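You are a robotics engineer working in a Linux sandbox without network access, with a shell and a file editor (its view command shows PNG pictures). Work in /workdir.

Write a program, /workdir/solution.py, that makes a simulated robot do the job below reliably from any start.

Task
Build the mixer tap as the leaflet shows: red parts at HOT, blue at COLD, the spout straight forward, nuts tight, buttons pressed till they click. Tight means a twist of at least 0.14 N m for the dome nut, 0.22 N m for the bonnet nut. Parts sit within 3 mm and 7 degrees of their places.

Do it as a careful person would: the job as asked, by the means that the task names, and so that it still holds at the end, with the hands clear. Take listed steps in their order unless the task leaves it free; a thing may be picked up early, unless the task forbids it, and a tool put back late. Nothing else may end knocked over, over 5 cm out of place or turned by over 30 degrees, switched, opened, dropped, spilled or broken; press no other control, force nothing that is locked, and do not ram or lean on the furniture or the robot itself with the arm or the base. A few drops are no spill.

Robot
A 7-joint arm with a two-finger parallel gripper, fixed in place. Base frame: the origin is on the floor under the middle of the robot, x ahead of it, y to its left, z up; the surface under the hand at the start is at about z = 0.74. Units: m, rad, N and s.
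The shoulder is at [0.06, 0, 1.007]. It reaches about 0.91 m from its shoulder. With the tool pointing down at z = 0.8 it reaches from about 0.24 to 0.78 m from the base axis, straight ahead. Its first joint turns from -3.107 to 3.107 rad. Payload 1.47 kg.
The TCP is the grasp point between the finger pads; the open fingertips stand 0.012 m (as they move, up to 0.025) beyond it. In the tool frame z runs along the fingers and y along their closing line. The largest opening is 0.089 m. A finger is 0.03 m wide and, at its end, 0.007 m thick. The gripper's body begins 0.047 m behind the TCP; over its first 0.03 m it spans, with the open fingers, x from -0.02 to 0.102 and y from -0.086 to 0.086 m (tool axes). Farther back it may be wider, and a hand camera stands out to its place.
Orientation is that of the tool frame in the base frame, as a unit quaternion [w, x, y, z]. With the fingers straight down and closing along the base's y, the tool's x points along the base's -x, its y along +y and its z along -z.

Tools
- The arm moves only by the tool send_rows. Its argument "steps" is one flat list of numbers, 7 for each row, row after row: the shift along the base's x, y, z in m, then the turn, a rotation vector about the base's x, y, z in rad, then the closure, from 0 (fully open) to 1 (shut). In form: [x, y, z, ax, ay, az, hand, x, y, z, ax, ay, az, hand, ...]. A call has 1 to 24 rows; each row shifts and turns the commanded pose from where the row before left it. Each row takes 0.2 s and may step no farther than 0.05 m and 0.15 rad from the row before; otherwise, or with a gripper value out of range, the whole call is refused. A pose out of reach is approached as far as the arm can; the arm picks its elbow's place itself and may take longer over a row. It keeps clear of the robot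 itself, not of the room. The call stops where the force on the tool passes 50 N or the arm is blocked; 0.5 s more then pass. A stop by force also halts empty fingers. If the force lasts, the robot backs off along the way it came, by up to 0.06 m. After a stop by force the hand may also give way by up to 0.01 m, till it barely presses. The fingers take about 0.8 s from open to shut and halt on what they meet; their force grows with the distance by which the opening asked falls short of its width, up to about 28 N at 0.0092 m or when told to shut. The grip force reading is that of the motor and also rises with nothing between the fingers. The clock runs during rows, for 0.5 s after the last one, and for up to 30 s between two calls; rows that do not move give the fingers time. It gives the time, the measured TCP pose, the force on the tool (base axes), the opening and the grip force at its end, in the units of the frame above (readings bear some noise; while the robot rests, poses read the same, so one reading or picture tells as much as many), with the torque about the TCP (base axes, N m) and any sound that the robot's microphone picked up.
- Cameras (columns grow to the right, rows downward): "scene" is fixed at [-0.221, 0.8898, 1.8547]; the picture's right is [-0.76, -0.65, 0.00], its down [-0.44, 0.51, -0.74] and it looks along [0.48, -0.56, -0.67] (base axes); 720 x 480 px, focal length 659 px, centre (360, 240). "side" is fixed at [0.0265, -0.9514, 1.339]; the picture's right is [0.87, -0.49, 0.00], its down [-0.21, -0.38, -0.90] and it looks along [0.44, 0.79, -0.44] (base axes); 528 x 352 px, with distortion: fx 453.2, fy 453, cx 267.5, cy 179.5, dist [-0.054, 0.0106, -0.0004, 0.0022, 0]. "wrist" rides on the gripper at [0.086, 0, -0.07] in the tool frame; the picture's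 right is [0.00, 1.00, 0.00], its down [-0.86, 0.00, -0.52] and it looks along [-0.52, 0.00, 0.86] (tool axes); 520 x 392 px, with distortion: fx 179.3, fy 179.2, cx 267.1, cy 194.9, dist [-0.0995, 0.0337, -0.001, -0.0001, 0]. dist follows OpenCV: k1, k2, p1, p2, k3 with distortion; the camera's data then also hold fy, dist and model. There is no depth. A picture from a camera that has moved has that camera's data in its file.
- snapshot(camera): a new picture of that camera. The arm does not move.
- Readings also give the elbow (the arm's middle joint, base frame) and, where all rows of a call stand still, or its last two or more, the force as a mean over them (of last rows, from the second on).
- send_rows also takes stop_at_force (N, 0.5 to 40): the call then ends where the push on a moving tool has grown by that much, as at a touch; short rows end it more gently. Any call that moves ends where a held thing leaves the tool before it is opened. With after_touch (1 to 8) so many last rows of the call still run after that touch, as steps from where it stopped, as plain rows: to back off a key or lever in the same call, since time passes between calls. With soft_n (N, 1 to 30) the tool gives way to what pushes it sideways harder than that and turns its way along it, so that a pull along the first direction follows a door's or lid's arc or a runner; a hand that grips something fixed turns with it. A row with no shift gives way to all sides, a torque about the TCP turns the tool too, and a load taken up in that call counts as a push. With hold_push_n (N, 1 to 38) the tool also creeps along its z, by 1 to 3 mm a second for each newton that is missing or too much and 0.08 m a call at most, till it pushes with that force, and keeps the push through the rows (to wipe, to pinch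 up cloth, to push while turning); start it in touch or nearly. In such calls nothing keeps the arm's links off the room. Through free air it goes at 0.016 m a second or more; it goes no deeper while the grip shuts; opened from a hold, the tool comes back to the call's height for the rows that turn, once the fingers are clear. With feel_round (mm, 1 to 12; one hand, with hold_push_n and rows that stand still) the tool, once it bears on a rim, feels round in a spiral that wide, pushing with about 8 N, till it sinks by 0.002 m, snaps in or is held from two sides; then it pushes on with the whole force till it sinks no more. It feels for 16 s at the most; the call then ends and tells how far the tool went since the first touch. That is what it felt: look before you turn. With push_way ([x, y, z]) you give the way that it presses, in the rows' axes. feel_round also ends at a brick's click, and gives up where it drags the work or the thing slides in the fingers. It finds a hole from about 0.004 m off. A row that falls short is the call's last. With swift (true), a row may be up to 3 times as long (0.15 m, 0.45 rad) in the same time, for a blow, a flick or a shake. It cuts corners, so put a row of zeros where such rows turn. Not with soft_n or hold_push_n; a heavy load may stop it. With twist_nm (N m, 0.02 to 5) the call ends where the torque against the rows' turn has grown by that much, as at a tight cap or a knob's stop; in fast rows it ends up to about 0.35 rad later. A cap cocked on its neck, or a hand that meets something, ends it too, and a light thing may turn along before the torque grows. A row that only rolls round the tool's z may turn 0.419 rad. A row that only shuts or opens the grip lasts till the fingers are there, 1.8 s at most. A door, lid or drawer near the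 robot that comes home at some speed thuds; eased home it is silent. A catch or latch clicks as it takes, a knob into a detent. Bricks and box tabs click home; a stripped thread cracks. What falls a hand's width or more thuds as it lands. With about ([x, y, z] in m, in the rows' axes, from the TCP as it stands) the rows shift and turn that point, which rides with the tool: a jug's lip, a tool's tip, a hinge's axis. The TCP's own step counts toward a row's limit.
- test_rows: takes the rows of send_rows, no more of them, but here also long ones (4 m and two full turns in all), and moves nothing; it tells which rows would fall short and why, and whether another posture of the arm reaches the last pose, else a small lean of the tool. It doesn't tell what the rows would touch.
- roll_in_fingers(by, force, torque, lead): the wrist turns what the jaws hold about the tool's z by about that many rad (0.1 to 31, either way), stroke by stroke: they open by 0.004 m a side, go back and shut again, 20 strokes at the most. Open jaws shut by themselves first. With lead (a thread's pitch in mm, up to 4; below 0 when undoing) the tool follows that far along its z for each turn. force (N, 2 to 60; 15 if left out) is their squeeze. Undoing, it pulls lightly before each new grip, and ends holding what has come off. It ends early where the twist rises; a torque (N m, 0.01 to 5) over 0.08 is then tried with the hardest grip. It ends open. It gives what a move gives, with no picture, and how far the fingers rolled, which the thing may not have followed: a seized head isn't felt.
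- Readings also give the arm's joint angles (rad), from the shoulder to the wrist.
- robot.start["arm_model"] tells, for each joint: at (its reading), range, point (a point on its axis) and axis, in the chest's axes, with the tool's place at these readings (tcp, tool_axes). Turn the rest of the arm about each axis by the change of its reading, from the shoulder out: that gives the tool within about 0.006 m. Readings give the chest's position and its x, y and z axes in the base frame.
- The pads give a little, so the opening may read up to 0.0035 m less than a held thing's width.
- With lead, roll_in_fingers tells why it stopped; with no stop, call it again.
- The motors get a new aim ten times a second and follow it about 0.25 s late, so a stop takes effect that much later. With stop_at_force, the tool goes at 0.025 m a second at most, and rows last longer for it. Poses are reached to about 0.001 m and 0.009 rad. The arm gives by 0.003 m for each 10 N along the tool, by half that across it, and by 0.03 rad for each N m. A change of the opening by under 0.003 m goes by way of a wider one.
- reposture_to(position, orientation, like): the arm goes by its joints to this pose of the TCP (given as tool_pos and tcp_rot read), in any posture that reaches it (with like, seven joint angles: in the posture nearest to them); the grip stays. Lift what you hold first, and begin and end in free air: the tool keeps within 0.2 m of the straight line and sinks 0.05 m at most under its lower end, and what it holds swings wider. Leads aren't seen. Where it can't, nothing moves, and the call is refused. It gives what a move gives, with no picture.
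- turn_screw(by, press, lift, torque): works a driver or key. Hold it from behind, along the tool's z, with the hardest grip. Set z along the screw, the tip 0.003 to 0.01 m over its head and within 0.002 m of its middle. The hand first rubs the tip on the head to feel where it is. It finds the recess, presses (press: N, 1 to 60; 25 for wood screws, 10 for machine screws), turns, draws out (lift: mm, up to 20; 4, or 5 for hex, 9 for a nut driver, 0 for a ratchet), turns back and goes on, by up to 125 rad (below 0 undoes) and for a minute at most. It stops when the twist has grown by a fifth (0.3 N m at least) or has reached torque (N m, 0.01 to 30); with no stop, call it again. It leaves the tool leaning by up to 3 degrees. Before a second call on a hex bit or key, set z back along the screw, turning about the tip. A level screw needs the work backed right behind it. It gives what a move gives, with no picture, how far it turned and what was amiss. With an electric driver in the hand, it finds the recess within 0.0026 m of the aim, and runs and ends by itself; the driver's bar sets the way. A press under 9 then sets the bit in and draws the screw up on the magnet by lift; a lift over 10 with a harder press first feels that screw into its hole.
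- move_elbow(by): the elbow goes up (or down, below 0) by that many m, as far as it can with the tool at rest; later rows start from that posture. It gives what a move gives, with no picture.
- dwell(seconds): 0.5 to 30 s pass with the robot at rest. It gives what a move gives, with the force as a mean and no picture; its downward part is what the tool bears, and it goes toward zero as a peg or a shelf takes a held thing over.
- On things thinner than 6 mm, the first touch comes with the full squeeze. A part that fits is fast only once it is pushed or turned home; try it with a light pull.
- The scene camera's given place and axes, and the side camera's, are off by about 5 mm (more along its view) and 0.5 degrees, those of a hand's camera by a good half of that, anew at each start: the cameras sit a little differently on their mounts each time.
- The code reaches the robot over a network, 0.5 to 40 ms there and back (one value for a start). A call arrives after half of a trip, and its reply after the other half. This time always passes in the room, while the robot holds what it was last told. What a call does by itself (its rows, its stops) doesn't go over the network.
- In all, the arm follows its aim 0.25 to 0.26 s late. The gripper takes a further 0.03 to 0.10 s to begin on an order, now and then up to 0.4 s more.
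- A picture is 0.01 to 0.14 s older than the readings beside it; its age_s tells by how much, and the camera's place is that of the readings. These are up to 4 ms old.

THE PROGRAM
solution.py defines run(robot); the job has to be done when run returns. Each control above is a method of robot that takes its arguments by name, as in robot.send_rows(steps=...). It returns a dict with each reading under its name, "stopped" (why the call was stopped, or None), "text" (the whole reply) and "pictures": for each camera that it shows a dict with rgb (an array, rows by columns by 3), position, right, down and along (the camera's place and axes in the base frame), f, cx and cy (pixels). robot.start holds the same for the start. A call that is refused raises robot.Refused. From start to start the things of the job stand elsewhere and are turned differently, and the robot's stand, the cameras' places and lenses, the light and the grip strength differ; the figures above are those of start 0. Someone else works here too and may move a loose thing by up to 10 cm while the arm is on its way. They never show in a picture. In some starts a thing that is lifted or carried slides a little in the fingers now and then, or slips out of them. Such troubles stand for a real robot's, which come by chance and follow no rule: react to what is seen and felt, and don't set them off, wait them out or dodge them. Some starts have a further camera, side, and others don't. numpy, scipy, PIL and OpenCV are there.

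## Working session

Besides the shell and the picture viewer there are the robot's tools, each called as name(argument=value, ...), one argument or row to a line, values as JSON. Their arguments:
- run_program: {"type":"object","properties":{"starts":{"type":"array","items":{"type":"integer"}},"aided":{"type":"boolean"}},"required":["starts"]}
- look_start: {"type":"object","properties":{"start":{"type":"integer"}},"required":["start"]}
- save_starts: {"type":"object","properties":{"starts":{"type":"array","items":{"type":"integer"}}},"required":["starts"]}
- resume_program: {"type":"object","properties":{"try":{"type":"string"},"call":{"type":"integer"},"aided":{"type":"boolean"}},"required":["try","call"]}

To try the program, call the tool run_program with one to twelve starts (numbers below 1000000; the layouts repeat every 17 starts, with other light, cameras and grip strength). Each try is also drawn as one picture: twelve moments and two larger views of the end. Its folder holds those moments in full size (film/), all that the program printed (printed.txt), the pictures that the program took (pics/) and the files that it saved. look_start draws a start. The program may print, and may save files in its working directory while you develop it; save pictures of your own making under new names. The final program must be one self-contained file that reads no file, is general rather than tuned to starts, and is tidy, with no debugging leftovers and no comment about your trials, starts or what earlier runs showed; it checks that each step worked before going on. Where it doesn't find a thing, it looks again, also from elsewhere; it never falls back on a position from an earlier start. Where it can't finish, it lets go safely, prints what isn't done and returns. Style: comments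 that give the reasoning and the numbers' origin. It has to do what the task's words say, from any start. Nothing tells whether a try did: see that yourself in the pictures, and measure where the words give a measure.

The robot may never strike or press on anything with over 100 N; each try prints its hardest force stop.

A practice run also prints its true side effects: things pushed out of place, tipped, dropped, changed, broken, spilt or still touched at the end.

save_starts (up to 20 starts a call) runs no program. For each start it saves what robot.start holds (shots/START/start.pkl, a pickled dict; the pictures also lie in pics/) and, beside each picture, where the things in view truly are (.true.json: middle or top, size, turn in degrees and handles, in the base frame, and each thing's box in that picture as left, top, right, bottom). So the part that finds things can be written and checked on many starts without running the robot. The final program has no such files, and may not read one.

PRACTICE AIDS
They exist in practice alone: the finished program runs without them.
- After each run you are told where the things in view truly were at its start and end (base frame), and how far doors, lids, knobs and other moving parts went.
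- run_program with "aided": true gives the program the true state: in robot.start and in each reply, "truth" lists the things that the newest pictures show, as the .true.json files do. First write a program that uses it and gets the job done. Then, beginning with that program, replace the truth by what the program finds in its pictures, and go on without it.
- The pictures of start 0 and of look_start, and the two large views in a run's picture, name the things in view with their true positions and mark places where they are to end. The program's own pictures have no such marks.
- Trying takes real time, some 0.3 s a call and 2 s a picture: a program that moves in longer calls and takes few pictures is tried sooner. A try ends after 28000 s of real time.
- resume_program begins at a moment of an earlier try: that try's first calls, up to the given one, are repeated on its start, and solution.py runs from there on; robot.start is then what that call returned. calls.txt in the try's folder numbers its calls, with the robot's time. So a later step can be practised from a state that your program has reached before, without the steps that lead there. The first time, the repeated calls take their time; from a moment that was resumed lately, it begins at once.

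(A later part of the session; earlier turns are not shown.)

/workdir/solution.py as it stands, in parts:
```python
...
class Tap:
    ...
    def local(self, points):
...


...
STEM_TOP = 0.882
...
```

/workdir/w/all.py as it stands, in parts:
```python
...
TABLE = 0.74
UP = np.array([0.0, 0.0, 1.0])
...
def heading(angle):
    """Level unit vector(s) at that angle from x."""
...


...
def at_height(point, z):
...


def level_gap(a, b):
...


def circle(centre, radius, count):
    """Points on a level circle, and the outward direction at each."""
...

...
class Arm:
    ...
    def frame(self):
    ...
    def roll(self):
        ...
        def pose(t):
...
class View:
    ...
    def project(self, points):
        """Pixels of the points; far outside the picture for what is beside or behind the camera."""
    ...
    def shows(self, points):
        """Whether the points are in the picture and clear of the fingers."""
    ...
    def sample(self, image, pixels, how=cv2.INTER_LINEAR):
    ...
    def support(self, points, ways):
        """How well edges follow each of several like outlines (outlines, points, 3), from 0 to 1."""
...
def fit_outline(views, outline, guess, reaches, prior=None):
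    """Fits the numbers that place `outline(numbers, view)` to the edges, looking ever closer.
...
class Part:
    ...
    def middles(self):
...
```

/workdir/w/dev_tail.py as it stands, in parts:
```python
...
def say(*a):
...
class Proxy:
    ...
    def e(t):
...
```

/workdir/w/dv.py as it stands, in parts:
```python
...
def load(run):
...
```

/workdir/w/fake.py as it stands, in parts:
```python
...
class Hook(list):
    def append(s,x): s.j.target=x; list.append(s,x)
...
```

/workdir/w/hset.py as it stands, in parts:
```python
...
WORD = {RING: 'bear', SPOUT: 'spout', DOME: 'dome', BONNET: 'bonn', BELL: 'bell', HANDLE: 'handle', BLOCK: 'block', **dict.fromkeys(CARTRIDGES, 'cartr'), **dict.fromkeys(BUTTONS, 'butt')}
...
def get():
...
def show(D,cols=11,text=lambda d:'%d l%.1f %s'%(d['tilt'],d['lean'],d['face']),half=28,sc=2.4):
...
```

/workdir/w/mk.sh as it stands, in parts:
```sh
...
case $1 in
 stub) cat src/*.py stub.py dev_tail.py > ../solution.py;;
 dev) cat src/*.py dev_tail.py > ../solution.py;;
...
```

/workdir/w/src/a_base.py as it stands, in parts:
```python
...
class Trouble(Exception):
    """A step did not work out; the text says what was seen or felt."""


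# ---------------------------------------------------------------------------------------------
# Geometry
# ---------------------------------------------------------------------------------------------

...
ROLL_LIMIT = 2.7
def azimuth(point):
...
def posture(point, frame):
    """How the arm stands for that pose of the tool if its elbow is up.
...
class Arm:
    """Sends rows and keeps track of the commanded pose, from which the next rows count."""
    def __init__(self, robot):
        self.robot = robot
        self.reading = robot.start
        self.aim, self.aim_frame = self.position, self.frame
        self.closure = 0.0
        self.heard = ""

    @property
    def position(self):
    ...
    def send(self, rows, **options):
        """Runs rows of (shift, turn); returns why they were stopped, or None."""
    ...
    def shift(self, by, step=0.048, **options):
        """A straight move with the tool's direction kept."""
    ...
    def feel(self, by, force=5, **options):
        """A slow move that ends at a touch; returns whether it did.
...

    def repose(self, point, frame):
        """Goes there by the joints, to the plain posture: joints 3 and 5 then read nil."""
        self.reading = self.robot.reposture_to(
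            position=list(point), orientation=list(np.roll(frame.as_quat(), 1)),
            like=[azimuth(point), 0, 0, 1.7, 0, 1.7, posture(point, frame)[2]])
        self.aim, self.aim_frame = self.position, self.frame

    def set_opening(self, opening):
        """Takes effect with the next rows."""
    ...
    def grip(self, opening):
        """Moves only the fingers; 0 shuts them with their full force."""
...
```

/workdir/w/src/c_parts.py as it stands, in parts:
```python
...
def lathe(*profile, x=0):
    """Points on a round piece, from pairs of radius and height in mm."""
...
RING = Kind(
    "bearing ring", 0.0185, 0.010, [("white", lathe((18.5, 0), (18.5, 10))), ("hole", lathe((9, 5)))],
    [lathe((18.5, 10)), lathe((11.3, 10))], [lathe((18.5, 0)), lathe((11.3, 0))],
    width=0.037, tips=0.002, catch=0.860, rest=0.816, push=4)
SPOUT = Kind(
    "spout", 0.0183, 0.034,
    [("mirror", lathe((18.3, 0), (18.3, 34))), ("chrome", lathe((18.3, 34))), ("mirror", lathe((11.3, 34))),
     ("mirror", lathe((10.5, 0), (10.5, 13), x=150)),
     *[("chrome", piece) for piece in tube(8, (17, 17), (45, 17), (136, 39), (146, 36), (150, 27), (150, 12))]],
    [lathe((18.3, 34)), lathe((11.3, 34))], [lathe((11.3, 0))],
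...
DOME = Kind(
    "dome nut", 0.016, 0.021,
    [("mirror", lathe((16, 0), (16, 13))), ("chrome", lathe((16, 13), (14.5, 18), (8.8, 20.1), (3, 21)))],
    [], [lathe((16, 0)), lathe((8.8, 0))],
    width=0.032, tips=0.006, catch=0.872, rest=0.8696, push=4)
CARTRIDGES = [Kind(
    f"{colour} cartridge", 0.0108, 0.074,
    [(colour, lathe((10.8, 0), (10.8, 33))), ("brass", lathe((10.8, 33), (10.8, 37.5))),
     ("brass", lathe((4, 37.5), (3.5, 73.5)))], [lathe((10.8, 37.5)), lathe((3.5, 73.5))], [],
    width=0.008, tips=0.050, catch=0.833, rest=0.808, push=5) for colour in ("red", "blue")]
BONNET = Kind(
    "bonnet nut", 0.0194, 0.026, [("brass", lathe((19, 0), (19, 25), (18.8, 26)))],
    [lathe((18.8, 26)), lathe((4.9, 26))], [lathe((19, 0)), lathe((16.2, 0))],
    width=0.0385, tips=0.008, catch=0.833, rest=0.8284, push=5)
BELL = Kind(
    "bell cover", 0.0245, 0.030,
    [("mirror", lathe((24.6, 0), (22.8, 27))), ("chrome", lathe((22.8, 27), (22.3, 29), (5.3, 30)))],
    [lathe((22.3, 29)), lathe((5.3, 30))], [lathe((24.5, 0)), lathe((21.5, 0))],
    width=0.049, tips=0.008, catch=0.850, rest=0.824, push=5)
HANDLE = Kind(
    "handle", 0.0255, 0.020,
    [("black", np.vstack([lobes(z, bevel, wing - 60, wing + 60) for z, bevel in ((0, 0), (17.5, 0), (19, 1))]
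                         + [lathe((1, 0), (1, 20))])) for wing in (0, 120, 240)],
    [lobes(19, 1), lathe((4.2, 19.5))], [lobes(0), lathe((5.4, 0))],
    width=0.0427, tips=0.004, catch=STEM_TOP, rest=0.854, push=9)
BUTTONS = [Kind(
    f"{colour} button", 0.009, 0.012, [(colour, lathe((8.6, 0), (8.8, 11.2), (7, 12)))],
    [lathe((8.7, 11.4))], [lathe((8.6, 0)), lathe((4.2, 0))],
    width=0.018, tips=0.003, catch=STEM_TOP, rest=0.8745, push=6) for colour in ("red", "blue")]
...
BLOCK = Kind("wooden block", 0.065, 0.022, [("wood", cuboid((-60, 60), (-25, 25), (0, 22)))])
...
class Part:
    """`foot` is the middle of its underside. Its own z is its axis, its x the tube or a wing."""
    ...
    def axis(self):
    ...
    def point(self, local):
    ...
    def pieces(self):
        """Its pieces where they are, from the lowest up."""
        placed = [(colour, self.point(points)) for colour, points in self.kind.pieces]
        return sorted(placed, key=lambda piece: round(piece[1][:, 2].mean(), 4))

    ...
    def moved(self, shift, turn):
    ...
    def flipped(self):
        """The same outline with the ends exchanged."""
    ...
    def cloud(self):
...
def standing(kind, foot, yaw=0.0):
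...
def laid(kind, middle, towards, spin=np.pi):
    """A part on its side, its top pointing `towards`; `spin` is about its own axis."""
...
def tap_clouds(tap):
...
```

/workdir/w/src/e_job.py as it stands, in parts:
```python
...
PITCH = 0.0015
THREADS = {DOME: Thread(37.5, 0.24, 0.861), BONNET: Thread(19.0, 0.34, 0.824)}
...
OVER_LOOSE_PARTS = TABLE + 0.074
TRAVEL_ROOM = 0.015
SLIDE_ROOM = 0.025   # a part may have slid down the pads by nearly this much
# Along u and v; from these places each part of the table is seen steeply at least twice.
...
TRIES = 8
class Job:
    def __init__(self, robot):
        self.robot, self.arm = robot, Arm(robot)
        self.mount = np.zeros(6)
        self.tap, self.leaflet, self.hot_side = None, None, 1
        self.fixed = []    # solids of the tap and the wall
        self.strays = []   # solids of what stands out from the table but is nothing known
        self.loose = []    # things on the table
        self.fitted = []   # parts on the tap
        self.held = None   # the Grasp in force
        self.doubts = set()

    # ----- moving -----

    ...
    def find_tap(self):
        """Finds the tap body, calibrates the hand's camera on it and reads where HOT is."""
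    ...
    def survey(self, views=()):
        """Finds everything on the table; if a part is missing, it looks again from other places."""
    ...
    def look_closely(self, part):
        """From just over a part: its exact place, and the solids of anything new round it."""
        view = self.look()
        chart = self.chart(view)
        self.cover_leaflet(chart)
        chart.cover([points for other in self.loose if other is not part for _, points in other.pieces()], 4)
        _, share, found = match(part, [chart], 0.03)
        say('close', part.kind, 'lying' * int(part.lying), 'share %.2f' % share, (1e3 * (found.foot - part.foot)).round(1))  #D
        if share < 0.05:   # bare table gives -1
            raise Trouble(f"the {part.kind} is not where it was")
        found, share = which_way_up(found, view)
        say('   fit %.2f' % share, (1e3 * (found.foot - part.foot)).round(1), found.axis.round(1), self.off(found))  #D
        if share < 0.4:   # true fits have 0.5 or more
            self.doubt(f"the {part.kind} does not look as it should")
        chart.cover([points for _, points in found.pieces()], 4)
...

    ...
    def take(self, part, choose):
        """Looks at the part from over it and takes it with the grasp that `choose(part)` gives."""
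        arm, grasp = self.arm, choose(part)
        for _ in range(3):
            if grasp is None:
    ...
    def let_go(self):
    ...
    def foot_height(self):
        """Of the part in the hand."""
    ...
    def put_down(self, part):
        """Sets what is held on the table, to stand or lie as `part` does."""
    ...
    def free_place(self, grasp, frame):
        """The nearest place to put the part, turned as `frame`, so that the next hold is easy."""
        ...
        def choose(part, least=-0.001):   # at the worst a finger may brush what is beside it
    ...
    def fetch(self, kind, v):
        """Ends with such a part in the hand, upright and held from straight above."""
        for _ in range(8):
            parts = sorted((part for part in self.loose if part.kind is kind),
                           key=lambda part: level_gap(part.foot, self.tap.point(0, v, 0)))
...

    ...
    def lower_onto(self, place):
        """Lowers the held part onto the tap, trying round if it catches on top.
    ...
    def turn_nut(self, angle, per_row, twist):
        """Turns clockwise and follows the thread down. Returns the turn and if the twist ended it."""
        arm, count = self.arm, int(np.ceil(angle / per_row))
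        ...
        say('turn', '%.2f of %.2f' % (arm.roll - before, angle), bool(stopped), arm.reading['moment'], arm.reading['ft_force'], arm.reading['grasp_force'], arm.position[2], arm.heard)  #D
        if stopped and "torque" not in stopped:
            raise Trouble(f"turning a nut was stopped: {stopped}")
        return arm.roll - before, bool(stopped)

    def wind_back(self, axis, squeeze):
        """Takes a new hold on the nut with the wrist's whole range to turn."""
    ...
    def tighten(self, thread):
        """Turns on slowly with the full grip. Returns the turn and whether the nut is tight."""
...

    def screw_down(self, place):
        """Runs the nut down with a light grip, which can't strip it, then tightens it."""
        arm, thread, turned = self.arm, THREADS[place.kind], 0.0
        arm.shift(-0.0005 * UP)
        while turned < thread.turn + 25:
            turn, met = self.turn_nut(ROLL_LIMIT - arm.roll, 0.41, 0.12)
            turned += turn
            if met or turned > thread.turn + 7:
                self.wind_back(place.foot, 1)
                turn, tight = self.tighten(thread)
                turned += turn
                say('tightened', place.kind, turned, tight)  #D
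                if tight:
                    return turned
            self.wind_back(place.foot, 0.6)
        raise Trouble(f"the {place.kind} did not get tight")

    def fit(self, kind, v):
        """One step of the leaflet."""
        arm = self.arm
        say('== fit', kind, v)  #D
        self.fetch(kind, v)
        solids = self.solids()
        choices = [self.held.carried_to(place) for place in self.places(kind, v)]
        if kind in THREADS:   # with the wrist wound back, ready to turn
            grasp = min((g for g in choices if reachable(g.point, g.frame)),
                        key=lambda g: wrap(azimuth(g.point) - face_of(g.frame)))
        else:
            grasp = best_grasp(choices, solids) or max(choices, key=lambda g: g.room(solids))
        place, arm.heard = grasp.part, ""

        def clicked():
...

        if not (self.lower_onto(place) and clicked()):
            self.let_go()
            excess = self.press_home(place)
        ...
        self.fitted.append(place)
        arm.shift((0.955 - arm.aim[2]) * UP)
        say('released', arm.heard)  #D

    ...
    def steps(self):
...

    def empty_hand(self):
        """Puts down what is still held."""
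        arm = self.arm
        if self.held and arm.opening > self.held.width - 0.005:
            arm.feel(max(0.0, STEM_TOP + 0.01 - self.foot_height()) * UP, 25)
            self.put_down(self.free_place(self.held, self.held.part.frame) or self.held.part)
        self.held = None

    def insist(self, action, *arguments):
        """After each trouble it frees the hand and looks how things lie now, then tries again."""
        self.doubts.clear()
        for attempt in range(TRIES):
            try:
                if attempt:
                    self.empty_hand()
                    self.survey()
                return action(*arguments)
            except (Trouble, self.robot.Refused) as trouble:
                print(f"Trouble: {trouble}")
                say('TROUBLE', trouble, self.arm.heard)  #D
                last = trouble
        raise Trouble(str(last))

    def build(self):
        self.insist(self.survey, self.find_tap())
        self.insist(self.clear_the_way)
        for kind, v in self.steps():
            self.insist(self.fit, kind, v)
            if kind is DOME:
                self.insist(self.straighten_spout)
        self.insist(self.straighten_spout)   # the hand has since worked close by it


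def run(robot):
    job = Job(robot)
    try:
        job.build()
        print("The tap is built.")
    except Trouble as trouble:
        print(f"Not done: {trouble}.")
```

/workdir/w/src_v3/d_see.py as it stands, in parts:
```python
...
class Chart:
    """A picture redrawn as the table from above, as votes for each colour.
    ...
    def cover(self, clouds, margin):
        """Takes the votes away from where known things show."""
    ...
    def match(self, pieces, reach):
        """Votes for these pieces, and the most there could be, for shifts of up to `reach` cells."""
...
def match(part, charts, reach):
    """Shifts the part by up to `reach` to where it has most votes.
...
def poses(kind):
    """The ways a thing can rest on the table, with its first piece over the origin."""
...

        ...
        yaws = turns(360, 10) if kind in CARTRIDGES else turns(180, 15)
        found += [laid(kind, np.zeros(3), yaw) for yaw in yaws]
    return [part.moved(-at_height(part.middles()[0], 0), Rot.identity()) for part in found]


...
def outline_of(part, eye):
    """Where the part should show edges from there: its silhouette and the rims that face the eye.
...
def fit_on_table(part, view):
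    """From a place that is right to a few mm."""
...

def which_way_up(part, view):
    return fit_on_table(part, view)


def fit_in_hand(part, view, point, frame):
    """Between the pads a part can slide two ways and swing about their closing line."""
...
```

```bash
cd /workdir/w; python3 - <<'E'
p='src/c_parts.py'; s=open(p).read()
s=s.replace("lathe((8.8, 0))],","lathe((9.3, 0))],").replace("lathe((16.2, 0))],","lathe((16.6, 0))],").replace("lathe((21.5, 0))],","lathe((21.9, 0))],").replace("[lathe((8.6, 0)), lathe((4.2, 0))],","[lathe((8.6, 0)), lathe((4.7, 0))],")
open(p,'w').write(s)
p='src/d_see.py'; s=open(p).read()
s=s.replace('''def which_way_up(part, view):
    return fit_on_table(part, view)
''','''def evidence(part, view):
    """The pixels of the part's outline that edges follow count for it, the others against it."""
    points, ways = outline_of(part, view.eye)
    points, ways = part.point(points), part.frame.apply(ways)
    once = np.unique(np.round(view.project(points)), axis=0, return_index=True)[1]
    once = once[view.shows(points[once])]
    return len(once) and len(once) * (view.support(points[None, once], ways[once])[0] - 0.3)
''')
s=s.replace('''        found += [laid(kind, np.zeros(3), yaw) for yaw in yaws]
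''','''        spins = (np.pi, 0) if kind is HANDLE else (np.pi,)   # on two wings or on one
        found += [laid(kind, np.zeros(3), yaw, spin) for yaw in yaws for spin in spins]
''')
open(p,'w').write(s)
E
cat > h6.py <<'E'
from hset import *
import time
from multiprocessing import Pool
D=get()
def work(n):
    d=D[n]; k=d['kind']; v=d['v']; tap=d['tap']; rng=np.random.default_rng(n); t0=time.time()
    ch=Chart(v,tap); ch.cover(tap_clouds(tap),2)
    for u in d['others']:
        kk=[x for x,w in WORD.items() if w in u['name']]
        if not kk or kk[0] in(SPOUT,BLOCK) or (kk[0] in CARTRIDGES and u['tilt']>20): continue
        ch.cover([p for _,p in standing(kk[0],np.array(u['centre'])-kk[0].height/2*UP).pieces()],4)
    c=at_height(d['c']+rng.normal(0,.003,3),0)
    rough=sorted((match(p.moved(c,Rot.identity()),[ch],.02) for p in poses(k)),key=lambda r:-r[0])
    out=[]
    for r in [r for r in rough if r[2].upright][:1]+[r for r in rough if r[2].lying][:4]:
        for p in (r[2],r[2].flipped()):
            f,s=fit_on_table(p,v); vo,sh,_=match(f,[ch],0)
            out.append((f.foot,f.frame.as_quat(),s,evidence(f,v),vo,sh))
    return n,out,time.time()-t0
if __name__=='__main__':
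    idx=[n for n,d in enumerate(D) if d['kind'] is not RING]
    with Pool(2) as P: R=P.map(work,idx,8)
    pickle.dump(R,open('/tmp/h6.pkl','wb')); print(np.mean([r[2] for r in R]))
E
OMP_NUM_THREADS=1 OPENBLAS_NUM_THREADS=1 timeout 570 python3 h6.py
cat > h7.py <<'E'
from hset import *
D=get(); R=pickle.load(open('/tmp/h6.pkl','rb'))
def cls(p): return 0 if p.upright else 1 if p.lying else 2
def table(lam,verbose=False):
    import collections; M=collections.defaultdict(list); bad=[]
    for n,out,_ in R:
        d=D[n]; k=d['kind']; 
        if 10<d['tilt']<80: continue
        P=[(Part(k,f,Rot.from_quat(q)),e+lam*vo,s) for f,q,s,e,vo,sh in out]; true=round(d['tilt']/90)
        same=(lambda p:(cls(p)==1)==(true==1)) if k is HANDLE else (lambda p:cls(p)==true)
        a=max((x for x in P if same(x[0])),key=lambda x:x[1]); b=max(x[1] for x in P if not same(x[0]))
        M[k.name.split()[-1][:4]+k.name[:2]*(k not in BUTTONS),true].append(a[1]-b); d['best']=max(P,key=lambda x:x[1]); d['a']=a; d['m']=a[1]-b; d['P']=P
    for key in sorted(M): m=np.sort(M[key]); print(lam,key,len(m),'wrong',(m<0).sum(),m[:6].round(0),'med',np.median(m).round(0))
if __name__=='__main__':
  for lam in (0,.1): table(lam)
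E
python3 h7.py
```

```text
0.8128794898986816
0 ('butt', 0) 39 wrong 0 [1. 2. 3. 3. 4. 4.] med 5.0
0 ('butt', 1) 12 wrong 0 [7. 7. 8. 9. 9. 9.] med 10.0
0 ('butt', 2) 16 wrong 0 [5. 6. 6. 7. 7. 7.] med 8.0
0 ('covebe', 0) 39 wrong 0 [11. 15. 15. 19. 20. 20.] med 28.0
0 ('covebe', 1) 25 wrong 9 [-9. -9. -6. -5. -5. -4.] med 4.0
0 ('covebe', 2) 5 wrong 0 [36. 39. 49. 63. 67.] med 49.0
0 ('handha', 0) 53 wrong 0 [46. 51. 54. 55. 55. 55.] med 65.0
0 ('handha', 1) 29 wrong 0 [ 0.  3.  7. 14. 14. 15.] med 22.0
0 ('handha', 2) 10 wrong 0 [33. 44. 44. 57. 60. 60.] med 60.0
0 ('nutbo', 0) 42 wrong 0 [ 9. 12. 13. 13. 14. 15.] med 21.0
0 ('nutbo', 1) 39 wrong 0 [23. 30. 31. 32. 33. 34.] med 42.0
0 ('nutbo', 2) 9 wrong 0 [14. 23. 29. 29. 30. 36.] med 30.0
0 ('nutdo', 0) 30 wrong 23 [-18. -15. -12. -12. -10.  -9.] med -2.0
0 ('nutdo', 1) 22 wrong 5 [-10.  -8.  -7.  -5.  -3.   2.] med 12.0
0 ('nutdo', 2) 4 wrong 0 [28. 30. 39. 44.] med 35.0
0.1 ('butt', 0) 39 wrong 0 [1. 3. 3. 3. 4. 4.] med 5.0
0.1 ('butt', 1) 12 wrong 0 [7. 8. 8. 9. 9. 9.] med 10.0
0.1 ('butt', 2) 16 wrong 0 [4. 6. 6. 7. 7. 7.] med 8.0
0.1 ('covebe', 0) 39 wrong 0 [26. 33. 38. 38. 39. 39.] med 49.0
0.1 ('covebe', 1) 25 wrong 10 [-18. -16.  -8.  -6.  -6.  -5.] med 5.0
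0.1 ('covebe', 2) 5 wrong 0 [15. 22. 24. 40. 40.] med 24.0
0.1 ('handha', 0) 53 wrong 0 [61. 61. 63. 65. 66. 66.] med 73.0
0.1 ('handha', 1) 29 wrong 1 [-1.  3.  7. 13. 14. 16.] med 24.0
0.1 ('handha', 2) 10 wrong 0 [34. 46. 54. 64. 65. 68.] med 67.0
0.1 ('nutbo', 0) 42 wrong 0 [ 9. 12. 13. 13. 13. 14.] med 21.0
0.1 ('nutbo', 1) 39 wrong 0 [29. 32. 33. 34. 37. 37.] med 44.0
0.1 ('nutbo', 2) 9 wrong 0 [14. 23. 27. 29. 29. 35.] med 29.0
0.1 ('nutdo', 0) 30 wrong 9 [-11.  -7.  -5.  -4.  -4.  -3.] med 3.0
0.1 ('nutdo', 1) 22 wrong 6 [-14.  -8.  -7.  -6.  -1.  -1.] med 15.0
0.1 ('nutdo', 2) 4 wrong 0 [17. 24. 31. 33.] med 28.0
```

```bash
cd /workdir/w; python3 - <<'E'
p='src/c_parts.py'; s=open(p).read()
s=s.replace('''        """Its pieces where they are, from the lowest up."""
''','''        """Its pieces where they are, from the lowest up. Chrome shines only where it faces upwards."""
        if self.kind in (DOME, BELL) and not self.upright:
            depth = self.cloud[:, 2].max() - self.cloud[:, 2]
            return [("mirror", self.cloud), ("chrome", self.cloud[depth < 0.4 * self.kind.radius])]
''')
open(p,'w').write(s)
E
sed -i 's/if d\[.kind.\] is not RING\]/if d["kind"] in (DOME,BELL)]/' h6.py; cp /tmp/h6.pkl /tmp/h6_all.pkl; OMP_NUM_THREADS=1 OPENBLAS_NUM_THREADS=1 timeout 570 python3 h6.py; python3 - <<'E'
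from h7 import *
for l in (0,.1,.3,.2): table(l)
B=sorted([d for d in D if 'm' in d],key=lambda d:d['m'])[:22]
for d in B: p=d['best'][0]; d['pts']=p.point(outline_of(p,d['v'].eye)[0])[::2]
show(B,8,lambda d:'%d l%.1f m%.0f %d'%(d['tilt'],d['lean'],d['m'],cls(d['best'][0])),30,3)
E
```

```text
0.8990302600860596
0 ('covebe', 0) 39 wrong 0 [11. 15. 15. 19. 20. 20.] med 28.0
0 ('covebe', 1) 25 wrong 3 [-5. -1. -1.  5.  9. 10.] med 30.0
0 ('covebe', 2) 5 wrong 0 [36. 39. 49. 65. 67.] med 49.0
0 ('nutdo', 0) 30 wrong 23 [-18. -15. -12. -12. -10.  -9.] med -2.0
0 ('nutdo', 1) 22 wrong 2 [-1. -1.  0.  3.  3.  4.] med 13.0
0 ('nutdo', 2) 4 wrong 0 [28. 30. 39. 41.] med 35.0
0.1 ('covebe', 0) 39 wrong 0 [18. 21. 24. 25. 26. 26.] med 35.0
0.1 ('covebe', 1) 25 wrong 0 [ 2.  6.  9. 15. 17. 18.] med 34.0
0.1 ('covebe', 2) 5 wrong 0 [38. 46. 53. 71. 74.] med 53.0
0.1 ('nutdo', 0) 30 wrong 19 [-17. -15. -12. -10. -10.  -9.] med -2.0
0.1 ('nutdo', 1) 22 wrong 0 [4. 6. 6. 7. 9. 9.] med 21.0
0.1 ('nutdo', 2) 4 wrong 0 [30. 33. 43. 47.] med 38.0
0.3 ('covebe', 0) 39 wrong 0 [34. 34. 35. 38. 38. 39.] med 48.0
0.3 ('covebe', 1) 25 wrong 0 [10. 18. 19. 20. 22. 24.] med 44.0
0.3 ('covebe', 2) 5 wrong 0 [43. 61. 62. 83. 86.] med 62.0
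0.3 ('nutdo', 0) 30 wrong 15 [-17. -15. -14. -11. -11.  -7.] med -1.0
0.3 ('nutdo', 1) 22 wrong 0 [13. 14. 14. 20. 22. 22.] med 34.0
0.3 ('nutdo', 2) 4 wrong 0 [31. 38. 49. 52.] med 44.0
0.2 ('covebe', 0) 39 wrong 0 [26. 28. 30. 32. 32. 33.] med 41.0
0.2 ('covebe', 1) 25 wrong 0 [ 6. 12. 16. 18. 19. 19.] med 38.0
0.2 ('covebe', 2) 5 wrong 0 [41. 54. 57. 77. 80.] med 57.0
0.2 ('nutdo', 0) 30 wrong 18 [-16. -14. -13. -11. -10.  -8.] med -1.0
0.2 ('nutdo', 1) 22 wrong 0 [ 9. 10. 10. 13. 16. 16.] med 28.0
0.2 ('nutdo', 2) 4 wrong 0 [31. 36. 46. 49.] med 41.0
```

View /workdir/w/t.png

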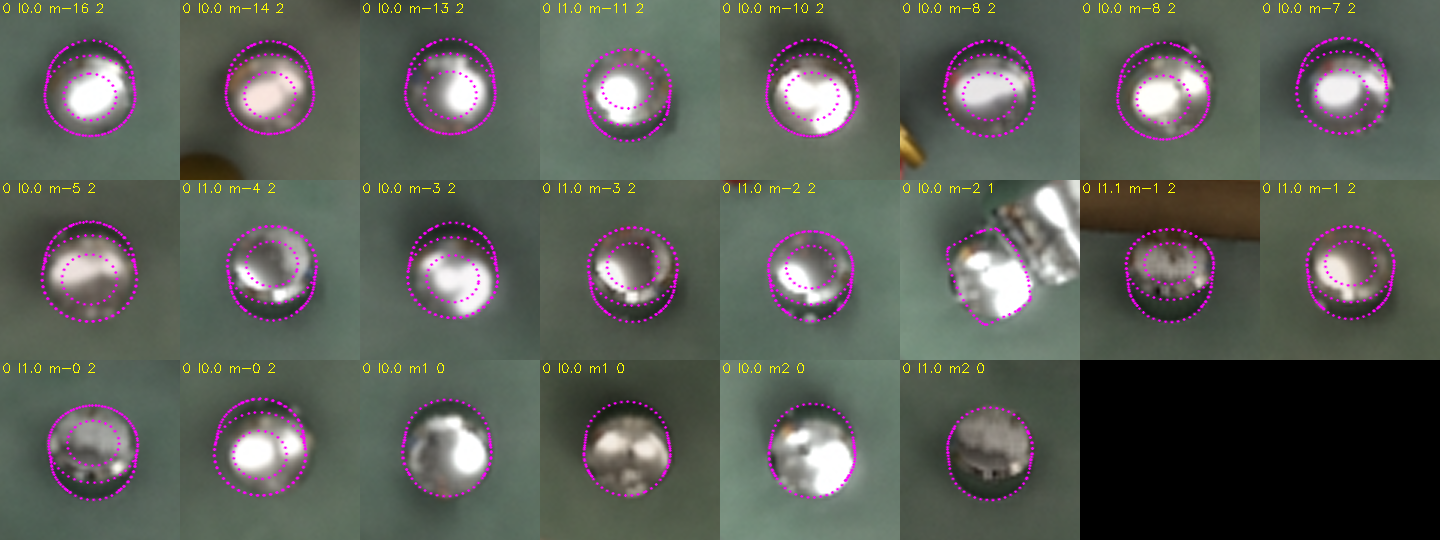

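```bash
cd /workdir/w; cat > h8.py <<'E'
from h7 import *
def rep():
    E=[np.linalg.norm(d['a'][0].point([0,0,d['kind'].height/2])[:2]-d['c'][:2])*1e3 for d in D if 'm' in d and d['kind'] is DOME and d['tilt']<5 and d['lean']<.5]; print('dome err',np.round(sorted(E),1))
    for k in (DOME,BELL,BONNET,HANDLE,BUTTONS[0]):
        o=[];e=[];sh=[]
        for d in D:
            if 'm' in d and d['kind'] is k and 80<d['tilt']<100:
                p=d['a'][0]; e.append(np.linalg.norm(p.point([0,0,k.height/2])[:2]-d['c'][:2])*1e3); sh.append(d['a'][2])
                if d['lean']>.9 and d['run'][:3] in('024','022'):
                    sc={s:max([x[1] for x in d['P'] if x[0].lying and (x[0].axis@(d['v'].eye-d['c'])>0)==s] or [0]) for s in(True,False)}
                    o.append(('T' if d['face']=='T' else 'F')+'%.0f'%(sc[False]-sc[True]))
        if e: print(k,' '.join(sorted(o)),'| err',np.round(np.percentile(e,[50,90,100]),1),'share',np.round(sorted(sh)[:3],2))
table(.3); rep()
E
python3 h8.py; sed -i 's/    \[\], \[lathe((16, 0)), lathe((9.3, 0))\],/    [lathe((15, 16.5))], [lathe((16, 0)), lathe((9.3, 0))],/' src/c_parts.py; sed -i 's/if d\["kind"\] in (DOME,BELL)\]/if d["kind"] is not RING]/' h6.py;  OMP_NUM_THREADS=1 OPENBLAS_NUM_THREADS=1 timeout 570 python3 h6.py; python3 h8.py
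```

```text
0.3 ('covebe', 0) 39 wrong 0 [34. 34. 35. 38. 38. 39.] med 48.0
0.3 ('covebe', 1) 25 wrong 0 [10. 18. 19. 20. 22. 24.] med 44.0
0.3 ('covebe', 2) 5 wrong 0 [43. 61. 62. 83. 86.] med 62.0
0.3 ('nutdo', 0) 30 wrong 15 [-17. -15. -14. -11. -11.  -7.] med -1.0
0.3 ('nutdo', 1) 22 wrong 0 [13. 14. 14. 20. 22. 22.] med 34.0
0.3 ('nutdo', 2) 4 wrong 0 [31. 38. 49. 52.] med 44.0
dome err [0.4 0.5 0.5 0.6 0.6 0.8 0.9 1.  1.  1.  1.  1.1 1.3 1.3 1.4 1.5 1.5 1.6 1.7 2.3 2.9]
dome nut F10 F11 F12 F12 F14 F15 F20 F21 F22 F3 F6 F7 F8 F9 T2 T6 | err [1.3 3.2 3.9] share [0.58 0.62 0.62]
bell cover F-11 F-2 F-3 F1 F23 F3 F30 F32 F35 F42 F42 F46 F50 F52 F53 F54 | err [0.8 2.5 5.2] share [0.42 0.45 0.54]
0.8546663144429525
0.3 ('butt', 0) 39 wrong 0 [2. 3. 3. 3. 4. 4.] med 5.0
0.3 ('butt', 1) 12 wrong 0 [ 8.  8.  8.  9.  9. 10.] med 10.0
0.3 ('butt', 2) 16 wrong 0 [4. 6. 6. 6. 7. 7.] med 8.0
0.3 ('covebe', 0) 39 wrong 0 [34. 34. 35. 38. 38. 39.] med 48.0
0.3 ('covebe', 1) 25 wrong 0 [10. 18. 19. 20. 22. 24.] med 44.0
0.3 ('covebe', 2) 5 wrong 0 [43. 61. 62. 83. 86.] med 62.0
0.3 ('handha', 0) 53 wrong 0 [68. 71. 73. 75. 76. 79.] med 90.0
0.3 ('handha', 1) 29 wrong 1 [-3.  3.  7.  8. 13. 13.] med 31.0
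0.3 ('handha', 2) 10 wrong 0 [38. 48. 71. 72. 73. 82.] med 77.0
0.3 ('nutbo', 0) 42 wrong 0 [ 8. 12. 13. 13. 13. 14.] med 20.0
0.3 ('nutbo', 1) 39 wrong 0 [35. 36. 38. 39. 39. 39.] med 48.0
0.3 ('nutbo', 2) 9 wrong 0 [14. 23. 25. 28. 29. 32.] med 29.0
0.3 ('nutdo', 0) 30 wrong 9 [-9. -8. -8. -4. -4. -3.] med 5.0
0.3 ('nutdo', 1) 22 wrong 0 [12. 13. 17. 20. 20. 22.] med 36.0
0.3 ('nutdo', 2) 4 wrong 0 [25. 40. 45. 48.] med 43.0
dome err [0.6 0.6 0.7 1.  1.  1.  1.1 1.2 1.2 1.3 1.3 1.3 1.4 1.5 1.6 1.6 1.6 1.7 1.7 2.6 2.7]
dome nut F10 F12 F12 F13 F2 F4 F4 F5 F5 F6 F7 F8 F9 F9 T2 T5 | err [1.3 3.2 3.9] share [0.56 0.58 0.6 ]
bell cover F-11 F-2 F-3 F1 F23 F3 F30 F32 F35 F42 F42 F46 F50 F52 F53 F54 | err [0.8 2.5 5.2] share [0.42 0.45 0.54]
bonnet nut F11 F14 F14 F15 F15 F16 F16 F16 F16 F17 F17 F17 F17 F18 F18 F19 F19 F19 F20 F20 F21 F22 T3 T4 T4 T5 T7 | err [0.9 1.3 1.6] share [0.63 0.65 0.65]
handle F-1 F-10 F-12 F-15 F-3 F1 F2 F3 F3 F3 F3 F4 F4 F6 F6 F7 F8 F9 T-0 | err [1.3 4.6 5.1] share [0.68 0.7  0.7 ]
red button F-1 F-2 F-3 F-4 F-6 F0 F1 | err [1.5 1.6 2.1] share [0.79 0.83 0.86]
```

```bash
cd /workdir/w; sed -i 's/    \[lathe((15, 16.5))\], \[lathe((16, 0)), lathe((9.3, 0))\],/    [], [lathe((16, 0)), lathe((9.3, 0))],/' src/c_parts.py; python3 - <<'E'
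from hset import *
D=get()
last=None
for d in D:
    if d['run'][:3]=='024' and 45<d['tilt']<135 and d['kind'] is not HANDLE:
        key=(d['run'][-2:],d['kind'].name[:6])
        if key!=last: print('\n',key,end=' '); c0=d['c']; last=key
        print('%d:%s'%(d['i'],((d['c']-c0)[:2]*1e3).round().astype(int)),end=' ')
E
grep -A14 "^\[131\]" ../runs/024_start14/dbg.txt | cut -c1-140
```

```text
 ('14', 'dome n') 55:[0 0] 58:[0 0] 
 ('14', 'bonnet') 89:[0 0] 91:[0 0] 94:[0 0] 97:[0 0] 103:[0 0] 
 ('14', 'bell c') 135:[0 0] 139:[0 0] 141:[0 0] 143:[0 0] 145:[0 0] 147:[0 0] 149:[0 0] 
 ('14', 'red bu') 302:[0 0] 304:[0 0] 
 ('15', 'dome n') 40:[0 0] 42:[0 0] 45:[0 0] 48:[0 0] 
 ('15', 'bonnet') 79:[0 0] 81:[0 0] 84:[0 0] 88:[0 0] 90:[0 0] 101:[1 1] 104:[1 1] 107:[1 1] 110:[1 1] 112:[1 1] 125:[ 1 -1] 128:[ 1 -1] 131:[ 1 -1] 134:[ 1 -1] 
 ('15', 'bell c') 168:[0 0] 171:[0 0] 173:[0 0] 175:[0 0] 
 ('15', 'red bu') 262:[0 0] 264:[0 0] 266:[0 0] 268:[0 0] 270:[0 0] 282:[ 1 -5] 286:[ 1 -5] 288:[ 1 -5] 290:[ 1 -5] 
 ('20', 'dome n') 54:[0 0] 59:[0 0] 62:[0 0] 65:[0 0] 
 ('20', 'bonnet') 84:[0 0] 86:[0 0] 89:[0 0] 92:[0 0] 
 ('22', 'dome n') 40:[0 0] 44:[0 0] 46:[0 0] 48:[0 0] 
 ('22', 'bonnet') 77:[0 0] 80:[0 0] 82:[0 0] 84:[0 0] 
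 ('22', 'bell c') 115:[0 0] 117:[0 0] 119:[0 0] 121:[0 0] [131] put bell cover above 1.8 [-0.118  0.306  0.765] [-0.8  0.6 -0. ]
[137] elbow [0.077, 0.096, 0.19, 1.693, -0.014, 1.353, 0.014] [0.5505 0.1295 1.0491]
[138]   -> [0.258, 0.096, -0.002, 1.688, 0.003, 1.358, -0.002] [ 0.0004 -0.0003  0.0004]
[142] == move bell cover [-0.118  0.306  0.765] [-0.8  0.6 -0. ]
[144] close bell cover lying share 0.21 [ 14. -12.   0.]
[144]    fit 0.42 [ 18.6 -12.8   0. ] [-0.9  0.5 -0. ] TRUE [-13.5   0.3 -18.2] tilt 90
[144] == move bell cover [-0.099  0.293  0.765] [-0.9  0.5 -0. ]
[146] close bell cover lying share 0.24 [-18.   13.9   0. ]
[146]    fit 0.61 [-21.1  13.4   0. ] [-0.8  0.6 -0. ] TRUE [ 0.  -0.7  2.9] tilt 90
[146] == move bell cover [-0.12   0.307  0.765] [-0.8  0.6 -0. ]
[148] close bell cover lying share 0.22 [ 20.  -11.9   0. ]
[148]    fit 0.43 [ 18.2 -11.4   0. ] [-0.8  0.5 -0. ] TRUE [-11.6  -0.5 -15.1] tilt 90
[148] == move bell cover [-0.102  0.295  0.765] [-0.8  0.5 -0. ]
[150] close bell cover lying share 0.21 [-4.  2.  0.]
[150]    fit 0.37 [-5.9 -4.7  0. ] [-0.7  0.7 -0. ] TRUE [-10.5  -4.6 -13.4] tilt 90
```

```bash
cd /workdir/w; python3 - <<'E'
p='src/d_see.py'; s=open(p).read()
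s=s.replace('''def fit_in_hand(''','''def bore_is_chamfered(handle, view):
    """A handle's ends look alike but for a dark chamfer round the hole of its underside. That is
    a quarter or more of the way from the face's tone to the hole's; on top it is under an eighth."""
    def rim(numbers, _):
        points, outward = circle(at_height(numbers, TABLE + 0.0195), numbers[2], 32)
        return points, np.cross(UP, outward)

    middle = fit_outline([view], rim, [*handle.foot[:2], 0.0048], (2, 1.5, 1.2))[0][:2]
    rings = np.array([rim([*middle, radius], view)[0] for radius in (0.002, 0.0052, 0.008)])
    hole, chamfer, face = view.sample(np.log(view.rgb.mean(2) + 4), view.project(rings))
    return np.median(face - chamfer) > 0.18 * np.median(face - hole)


def find_pose(part, chart, view):
    """Tries all the ways that a part which may have tumbled can rest about there."""
    kind, middle = part.kind, at_height(part.middles()[0], 0)
    rough = sorted((match(pose.moved(middle, Rot.identity()), [chart], 0.03) for pose in poses(kind)),
                   key=lambda result: -result[0])
    trials = [p for *_, p in rough if p.upright][:1] + [p for *_, p in rough if p.lying][:4]
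    if kind in (DOME, BONNET, BELL, *BUTTONS):
        trials += [trial.flipped() for trial in trials]

    def merit(trial):
        # Highlights on the dome nut can pass for the rim of its hole, by up to 17; the true rim gives 30.
        doubt = 22 if kind is DOME and trial.axis[2] < -0.5 else 0
        # On its side the ends are hard to tell apart. A wrong guess shows once the part stands.
        doubt += 12 if trial.lying and trial.axis @ part.axis < 0 else 0
        return evidence(trial, view) + 0.3 * match(trial, [chart], 0)[0] - doubt

    best = max((fit_on_table(trial, view)[0] for trial in trials), key=merit)
    if kind is HANDLE:
        from_above = best.upright and level_gap(view.eye, best.foot) < 0.12
        if bore_is_chamfered(best, view) if from_above else best.axis @ part.axis < -0.5:
            return best.flipped()
    return best


def fit_in_hand(''')
open(p,'w').write(s)
p='src/e_job.py'; s=open(p).read()
s=s.replace('''        _, share, found = match(part, [chart], 0.03)
''','''        if part.kind in self.tumbled:
            _, share, found = match(find_pose(part, chart, view), [chart], 0)
        else:
            _, share, found = match(part, [chart], 0.03)
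''').replace("found, share = which_way_up(found, view)","found, share = fit_on_table(found, view)")
s=s.replace('''        self.doubts = set()
''','''        self.doubts = set()
        self.tumbled = set()   # kinds that gave trouble, and so may no longer stand on their feet
''')
open(p,'w').write(s)
E
python3 - <<'E'
from hset import *
D=get()
print(sorted({(round(d['lean'],1),round(level_gap(d['v'].eye,d['c']),2),round(d['v'].eye[2]-.76,2)) for d in D if d['kind'] is HANDLE}))
E
```

```text
[(0.0, 0.08, np.float64(0.16)), (0.0, 0.08, np.float64(0.17)), (0.0, 0.09, np.float64(0.16)), (0.0, 0.09, np.float64(0.17)), (0.0, 0.1, np.float64(0.17)), (0.3, 0.03, np.float64(0.19)), (0.4, 0.01, np.float64(0.19)), (0.4, 0.01, np.float64(0.2)), (0.6, 0.02, np.float64(0.19)), (1.0, 0.08, np.float64(0.16)), (1.0, 0.09, np.float64(0.17)), (1.0, 0.1, np.float64(0.16)), (1.0, 0.1, np.float64(0.17)), (1.0, 0.1, np.float64(0.19)), (1.0, 0.11, np.float64(0.16)), (1.0, 0.11, np.float64(0.17)), (1.1, 0.11, np.float64(0.15)), (1.1, 0.12, np.float64(0.15)), (1.1, 0.12, np.float64(0.16)), (1.1, 0.12, np.float64(0.17)), (1.1, 0.12, np.float64(0.18)), (1.1, 0.13, np.float64(0.16))]
```

```bash
cd /workdir/w; cat > h5.py <<'E'
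from hset import *
D=get(); R=[]
for d in D:
    if d['kind'] is not HANDLE or 5<d['tilt']<170: continue
    v=d['v']; y=np.radians(d['t']['yaw']); p=standing(HANDLE,at_height(d['c']-.0056*heading(y),TABLE),y)
    p,_=fit_on_table(p,v); g=np.log(v.rgb.mean(2)+4)
    def ol(n,_):
        P,o=circle([n[0],n[1],TABLE+.0195],n[2],32); return P,np.cross(UP,o)
    n,s=fit_outline([v],ol,[*p.foot[:2],.0048],(2,1.5,1.2)); c=np.array([n[0],n[1],TABLE+.0195]); out=[]
    for r in (.0052,.0056):
      for im in (g,v.rgb.mean(2)):
        h,ch,f=np.array([v.sample(im,v.project(circle(c,r,48)[0][None]))[0] for r in(.002,r,.008)]); s=np.median(f-h)
        out+=[np.median(f-ch)/s,np.mean(abs(f-ch))/s,np.percentile(f-ch,75)/s,np.mean(abs(f-ch)+np.roll(abs(f-ch),24))/2/s+np.std(ch-f)/s]
    R.append((d['tilt'],*out))
R=np.array(R); a=R[R[:,0]<90,1:]; b=R[R[:,0]>90,1:]
print(np.sort(a,0)[-2:].round(2)); print(np.sort(b,0)[:2].round(2)); print((b.min(0)/a.max(0)).round(2))
E
python3 h5.py
```

```text
[[0.12 0.13 0.14 0.16 0.2  0.2  0.3  0.35 0.07 0.08 0.08 0.12 0.12 0.13 0.18 0.25]
 [0.13 0.14 0.18 0.19 0.21 0.23 0.31 0.39 0.08 0.08 0.11 0.13 0.12 0.15 0.19 0.3 ]]
[[0.16 0.18 0.21 0.27 0.27 0.29 0.36 0.44 0.09 0.12 0.14 0.18 0.16 0.21 0.24 0.32]
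 [0.17 0.19 0.22 0.29 0.28 0.31 0.36 0.46 0.1  0.12 0.15 0.23 0.17 0.23 0.28 0.41]]
[1.28 1.35 1.13 1.4  1.29 1.25 1.16 1.14 1.16 1.5  1.29 1.36 1.32 1.46 1.23 1.07]
```

```bash
cd /workdir/w; python3 - <<'E'
p='src/d_see.py'; s=open(p).read()
s=s.replace('''    """A handle's ends look alike but for a dark chamfer round the hole of its underside. That is
    a quarter or more of the way from the face's tone to the hole's; on top it is under an eighth."""''','''    """A handle's ends look alike but for a chamfer round the hole of its underside. There the tone
    differs from the face's by 0.12 or more of what the hole's does; on top by 0.08 at most."""''')
s=s.replace("(0.002, 0.0052, 0.008)])","(0.002, 0.0056, 0.008)])").replace("return np.median(face - chamfer) > 0.18 * np.median(face - hole)","return np.mean(abs(face - chamfer)) > 0.1 * np.median(face - hole)")
s=s.replace('''    if kind is HANDLE:
        from_above = best.upright and level_gap(view.eye, best.foot) < 0.12
        if bore_is_chamfered(best, view) if from_above else best.axis @ part.axis < -0.5:
            return best.flipped()
    return best''','''    if kind is HANDLE and (bore_is_chamfered(best, view) if best.upright else best.axis @ part.axis < 0):
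        return best.flipped()
    return best''')
open(p,'w').write(s)
E
```

```text
(no output)
```

```bash
cd /workdir/w; python3 - <<'E'
p='src/a_base.py'; s=open(p).read()
s=s.replace('''    """A step did not work out; the text says what was seen or felt."""
''','''    """A step did not work out; the text says what was seen or felt."""


class Slip(Trouble):
    """What was held has left the fingers."""
''')
s=s.replace('''                self.aim, self.aim_frame = self.position, self.frame
                return stopped or "out of reach"
''','''                self.aim, self.aim_frame = self.position, self.frame
                if "left the tool" in (stopped or ""):
                    raise Slip("a part slipped out of the fingers")
                return stopped or "out of reach"
''')
s=s.replace('''    def repose(self, point, frame):
        """Goes there by the joints, to the plain posture: joints 3 and 5 then read nil."""
        self.reading = self.robot.reposture_to(
            position=list(point), orientation=list(np.roll(frame.as_quat(), 1)),
            like=[azimuth(point), 0, 0, 1.7, 0, 1.7, posture(point, frame)[2]])
        self.aim, self.aim_frame = self.position, self.frame
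''','''    def take_over(self, reading):
        """After a control that moves the arm in its own way."""
        self.reading = reading
        self.aim, self.aim_frame = self.position, self.frame

    def repose(self, point, frame):
        """Goes there by the joints, to the plain posture: joints 3 and 5 then read nil."""
        self.take_over(self.robot.reposture_to(
            position=list(point), orientation=list(np.roll(frame.as_quat(), 1)),
            like=[azimuth(point), 0, 0, 1.7, 0, 1.7, posture(point, frame)[2]]))
''')
open(p,'w').write(s)

p='src/e_job.py'; s=open(p).read()
s=s.replace('''        self.held = None   # the Grasp in force
''','''        self.held = None   # the Grasp in force
        self.at_hand = None    # the kind of part that the hand last went for
''')
s=s.replace("if part.kind in self.tumbled:","if part.kind in self.tumbled or not part.upright:")
s=s.replace('''        arm, grasp = self.arm, choose(part)
''','''        arm, grasp, self.at_hand = self.arm, choose(part), part.kind
''')
s=s.replace('''        for _ in range(8):
            parts = sorted(''','''        for _ in range(16):
            parts = sorted(''')
s=s.replace('''        if stopped and "torque" not in stopped:
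            raise Trouble(f"turning a nut was stopped: {stopped}")
        return arm.roll''','''        return arm.roll''').replace("Returns the turn and if the twist ended it.","Returns the turn and if it was stopped.")
a=s.index("    def screw_down(self, place):"); b=s.index("    def fit(self, kind, v):")
s=s[:a]+'''    def screw_down(self, place):
        """Runs the nut down with a light grip, which can't strip it, then tightens it.

        The pads may slip, so the wrist may turn farther than the nut needs, but never less far.
        """
        arm, thread, turned, tight = self.arm, THREADS[place.kind], 0.0, False
        arm.shift(-0.0005 * UP)
        while turned < thread.turn + 25 and not tight:
            turn, met = self.turn_nut(ROLL_LIMIT - arm.roll, 0.41, 0.12)
            turned += turn
            if met or turned > thread.turn + 7:
                self.wind_back(place.foot, 1)
                turn, tight = self.tighten(thread)
                turned += turn
                say('tightened', place.kind, turned, tight)  #D
            if not tight:
                self.wind_back(place.foot, 0.6)
        if not tight or turned < thread.turn - 6:   # a turn short is 1.5 mm too high
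            self.unscrew()
            raise Trouble(f"the {place.kind} " + ("went on askew" if tight else "did not get tight"))

    def unscrew(self):
        """Ends with the nut off its thread and in the fingers."""
        for _ in range(3):
            self.arm.take_over(self.robot.roll_in_fingers(by=-20, force=28, lead=-1000 * PITCH))
            say('unscrew', self.arm.reading['text'])  #D
            if self.arm.opening < self.held.width + 0.002:
                break
        self.arm.grip(0)

'''+s[b:]
s=s.replace('''        if not (self.lower_onto(place) and clicked()):
            self.let_go()''','''        try:
            home = self.lower_onto(place) and clicked()
        except Slip:
            if level_gap(arm.position, grasp.point) > 0.01:
                raise
            home = False   # it may have fallen into its place
        if not home:
            self.let_go()''')
a=s.index("    def empty_hand(self):")
s=s[:a]+'''    def empty_hand(self):
        """Puts down what is still held, unless that is fast on the tap."""
        arm = self.arm
        if self.held and arm.opening > self.held.width - 0.005:
            if not arm.feel(max(0.001, STEM_TOP + 0.01 - self.foot_height()) * UP, 25):
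                return self.put_down(self.free_place(self.held, self.held.part.frame) or self.held.part)
            self.let_go()
        self.held = None

    def insist(self, action, *arguments):
        """After each trouble it frees the hand and looks how things lie now, then tries again."""
        self.doubts.clear()
        for attempt in range(TRIES):
            try:
                if attempt:
                    self.empty_hand()
                    self.survey()
                return action(*arguments)
            except (Trouble, self.robot.Refused) as trouble:
                print(f"Trouble: {trouble}")
                say('TROUBLE', trouble, self.arm.heard)  #D
                self.tumbled.add(self.at_hand)
                last = trouble
        raise Trouble(str(last))

    def build(self):
        self.insist(self.survey, self.find_tap())
        self.insist(self.clear_the_way)
        for kind, v in self.steps():
            self.insist(self.fit, kind, v)
            if kind is DOME:
                self.insist(self.straighten_spout)
        self.insist(self.straighten_spout)   # the hand has since worked close by it

    def give_up(self):
        """Sets down what is held, if need be straight below, and takes the open hand away."""
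        arm = self.arm
        with suppress(Trouble, self.robot.Refused):
            self.empty_hand()
        with suppress(Trouble, self.robot.Refused):
            if self.held:
                arm.feel((TABLE - arm.position[2]) * UP, 3)
                self.let_go()
            arm.feel(max(0.001, CLEAR_HEIGHT - arm.position[2]) * UP)


def run(robot):
    job = Job(robot)
    try:
        job.build()
        print("The tap is built.")
    except (Trouble, robot.Refused) as trouble:
        job.give_up()
        left = [str(kind) for kind, _ in job.steps()[len(job.fitted):]]
        print(f"Stopped: {trouble}. Not done: {', '.join(left) or 'setting the spout straight'}.")
'''
s=s.replace("(0.955 - arm.aim[2])","(CLEAR_HEIGHT - arm.aim[2])").replace("TRAVEL_ROOM = 0.015\n","CLEAR_HEIGHT = 0.955   # with the TCP there, the fingertips are 0.04 over the finished tap\nTRAVEL_ROOM = 0.015\n")
open(p,'w').write(s)
E
cat > drop_tail.py <<'E'

# inject drops during carries
_follow = Arm.follow; DROP = dict(left=4, rng=None, job=None)
def follow(self, legs):
    job = DROP['job']
    if DROP['rng'] is None: DROP['rng'] = np.random.default_rng(int(abs(self.robot.start['joint angles'][0]) * 1e4) + SEED)
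    rng = DROP['rng']; poses = [p for leg in legs for p in leg]
    if job and job.held and self.closure == 1 and DROP['left'] and len(poses) > 7 and job.held.part.kind not in job.tumbled and rng.random() < .33:
        n = rng.integers(3, len(poses)); DROP['left'] -= 1
        _follow(self, [poses[:n - 1]])
        self.set_opening(job.held.width + .02); _follow(self, [poses[n - 2:n + 2]]); self.set_opening(0); self.send(np.zeros((3, 6)))
        say('DROPPED', job.held.part.kind, job.tap.local(poses[n - 1][0]).round(3))
        raise Slip('dropped on purpose')
    return _follow(self, legs)
Arm.follow = follow
_init = Job.__init__
def init(self, robot): _init(self, robot); DROP['job'] = self
Job.__init__ = init
E
python3 - <<'E'
s=open('/workdir/w/mk.sh').read()
s=s.replace(" stub) cat src/*.py stub.py dev_tail.py > ../solution.py;;"," drop) (cat src/*.py dev_tail.py; echo \"SEED = ${2:-0}\"; cat drop_tail.py) > ../solution.py;;")
open('/workdir/w/mk.sh','w').write(s)
E
cat > sm.sh <<'E'
#!/bin/bash
cd /workdir/runs
for d in $1_*; do echo "## $d: $(tail -1 $d/printed.txt | cut -c1-150) $(grep END $d/dbg.txt | cut -c1-22)"; grep -E "${2:-DROPPED|TROUBLE|Traceback|Error|== move.*\[[^]]*0\.[0-9]? *\]$|== move.*-1\. *\]$}" $d/dbg.txt | sed -E 's/ +/ /g; s/heard: //g' | cut -c1-${3:-110}; done
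E
chmod +x sm.sh; python3 fake.py 016_start18 016_start26 | cut -c1-100; bash mk.sh drop 0
```

```text
016_start18 ok rows 684 cpu 3 worst  moves ['handle [-0.115  0.02   0.74 ] [0. 0. 1.]', 'spout [ 0.2
016_start26 ok rows 727 cpu 5 worst  moves ['red cartridge [-0.142 -0.008  0.74 ] [0. 0. 1.]', 'hand
1859 ../solution.py
```

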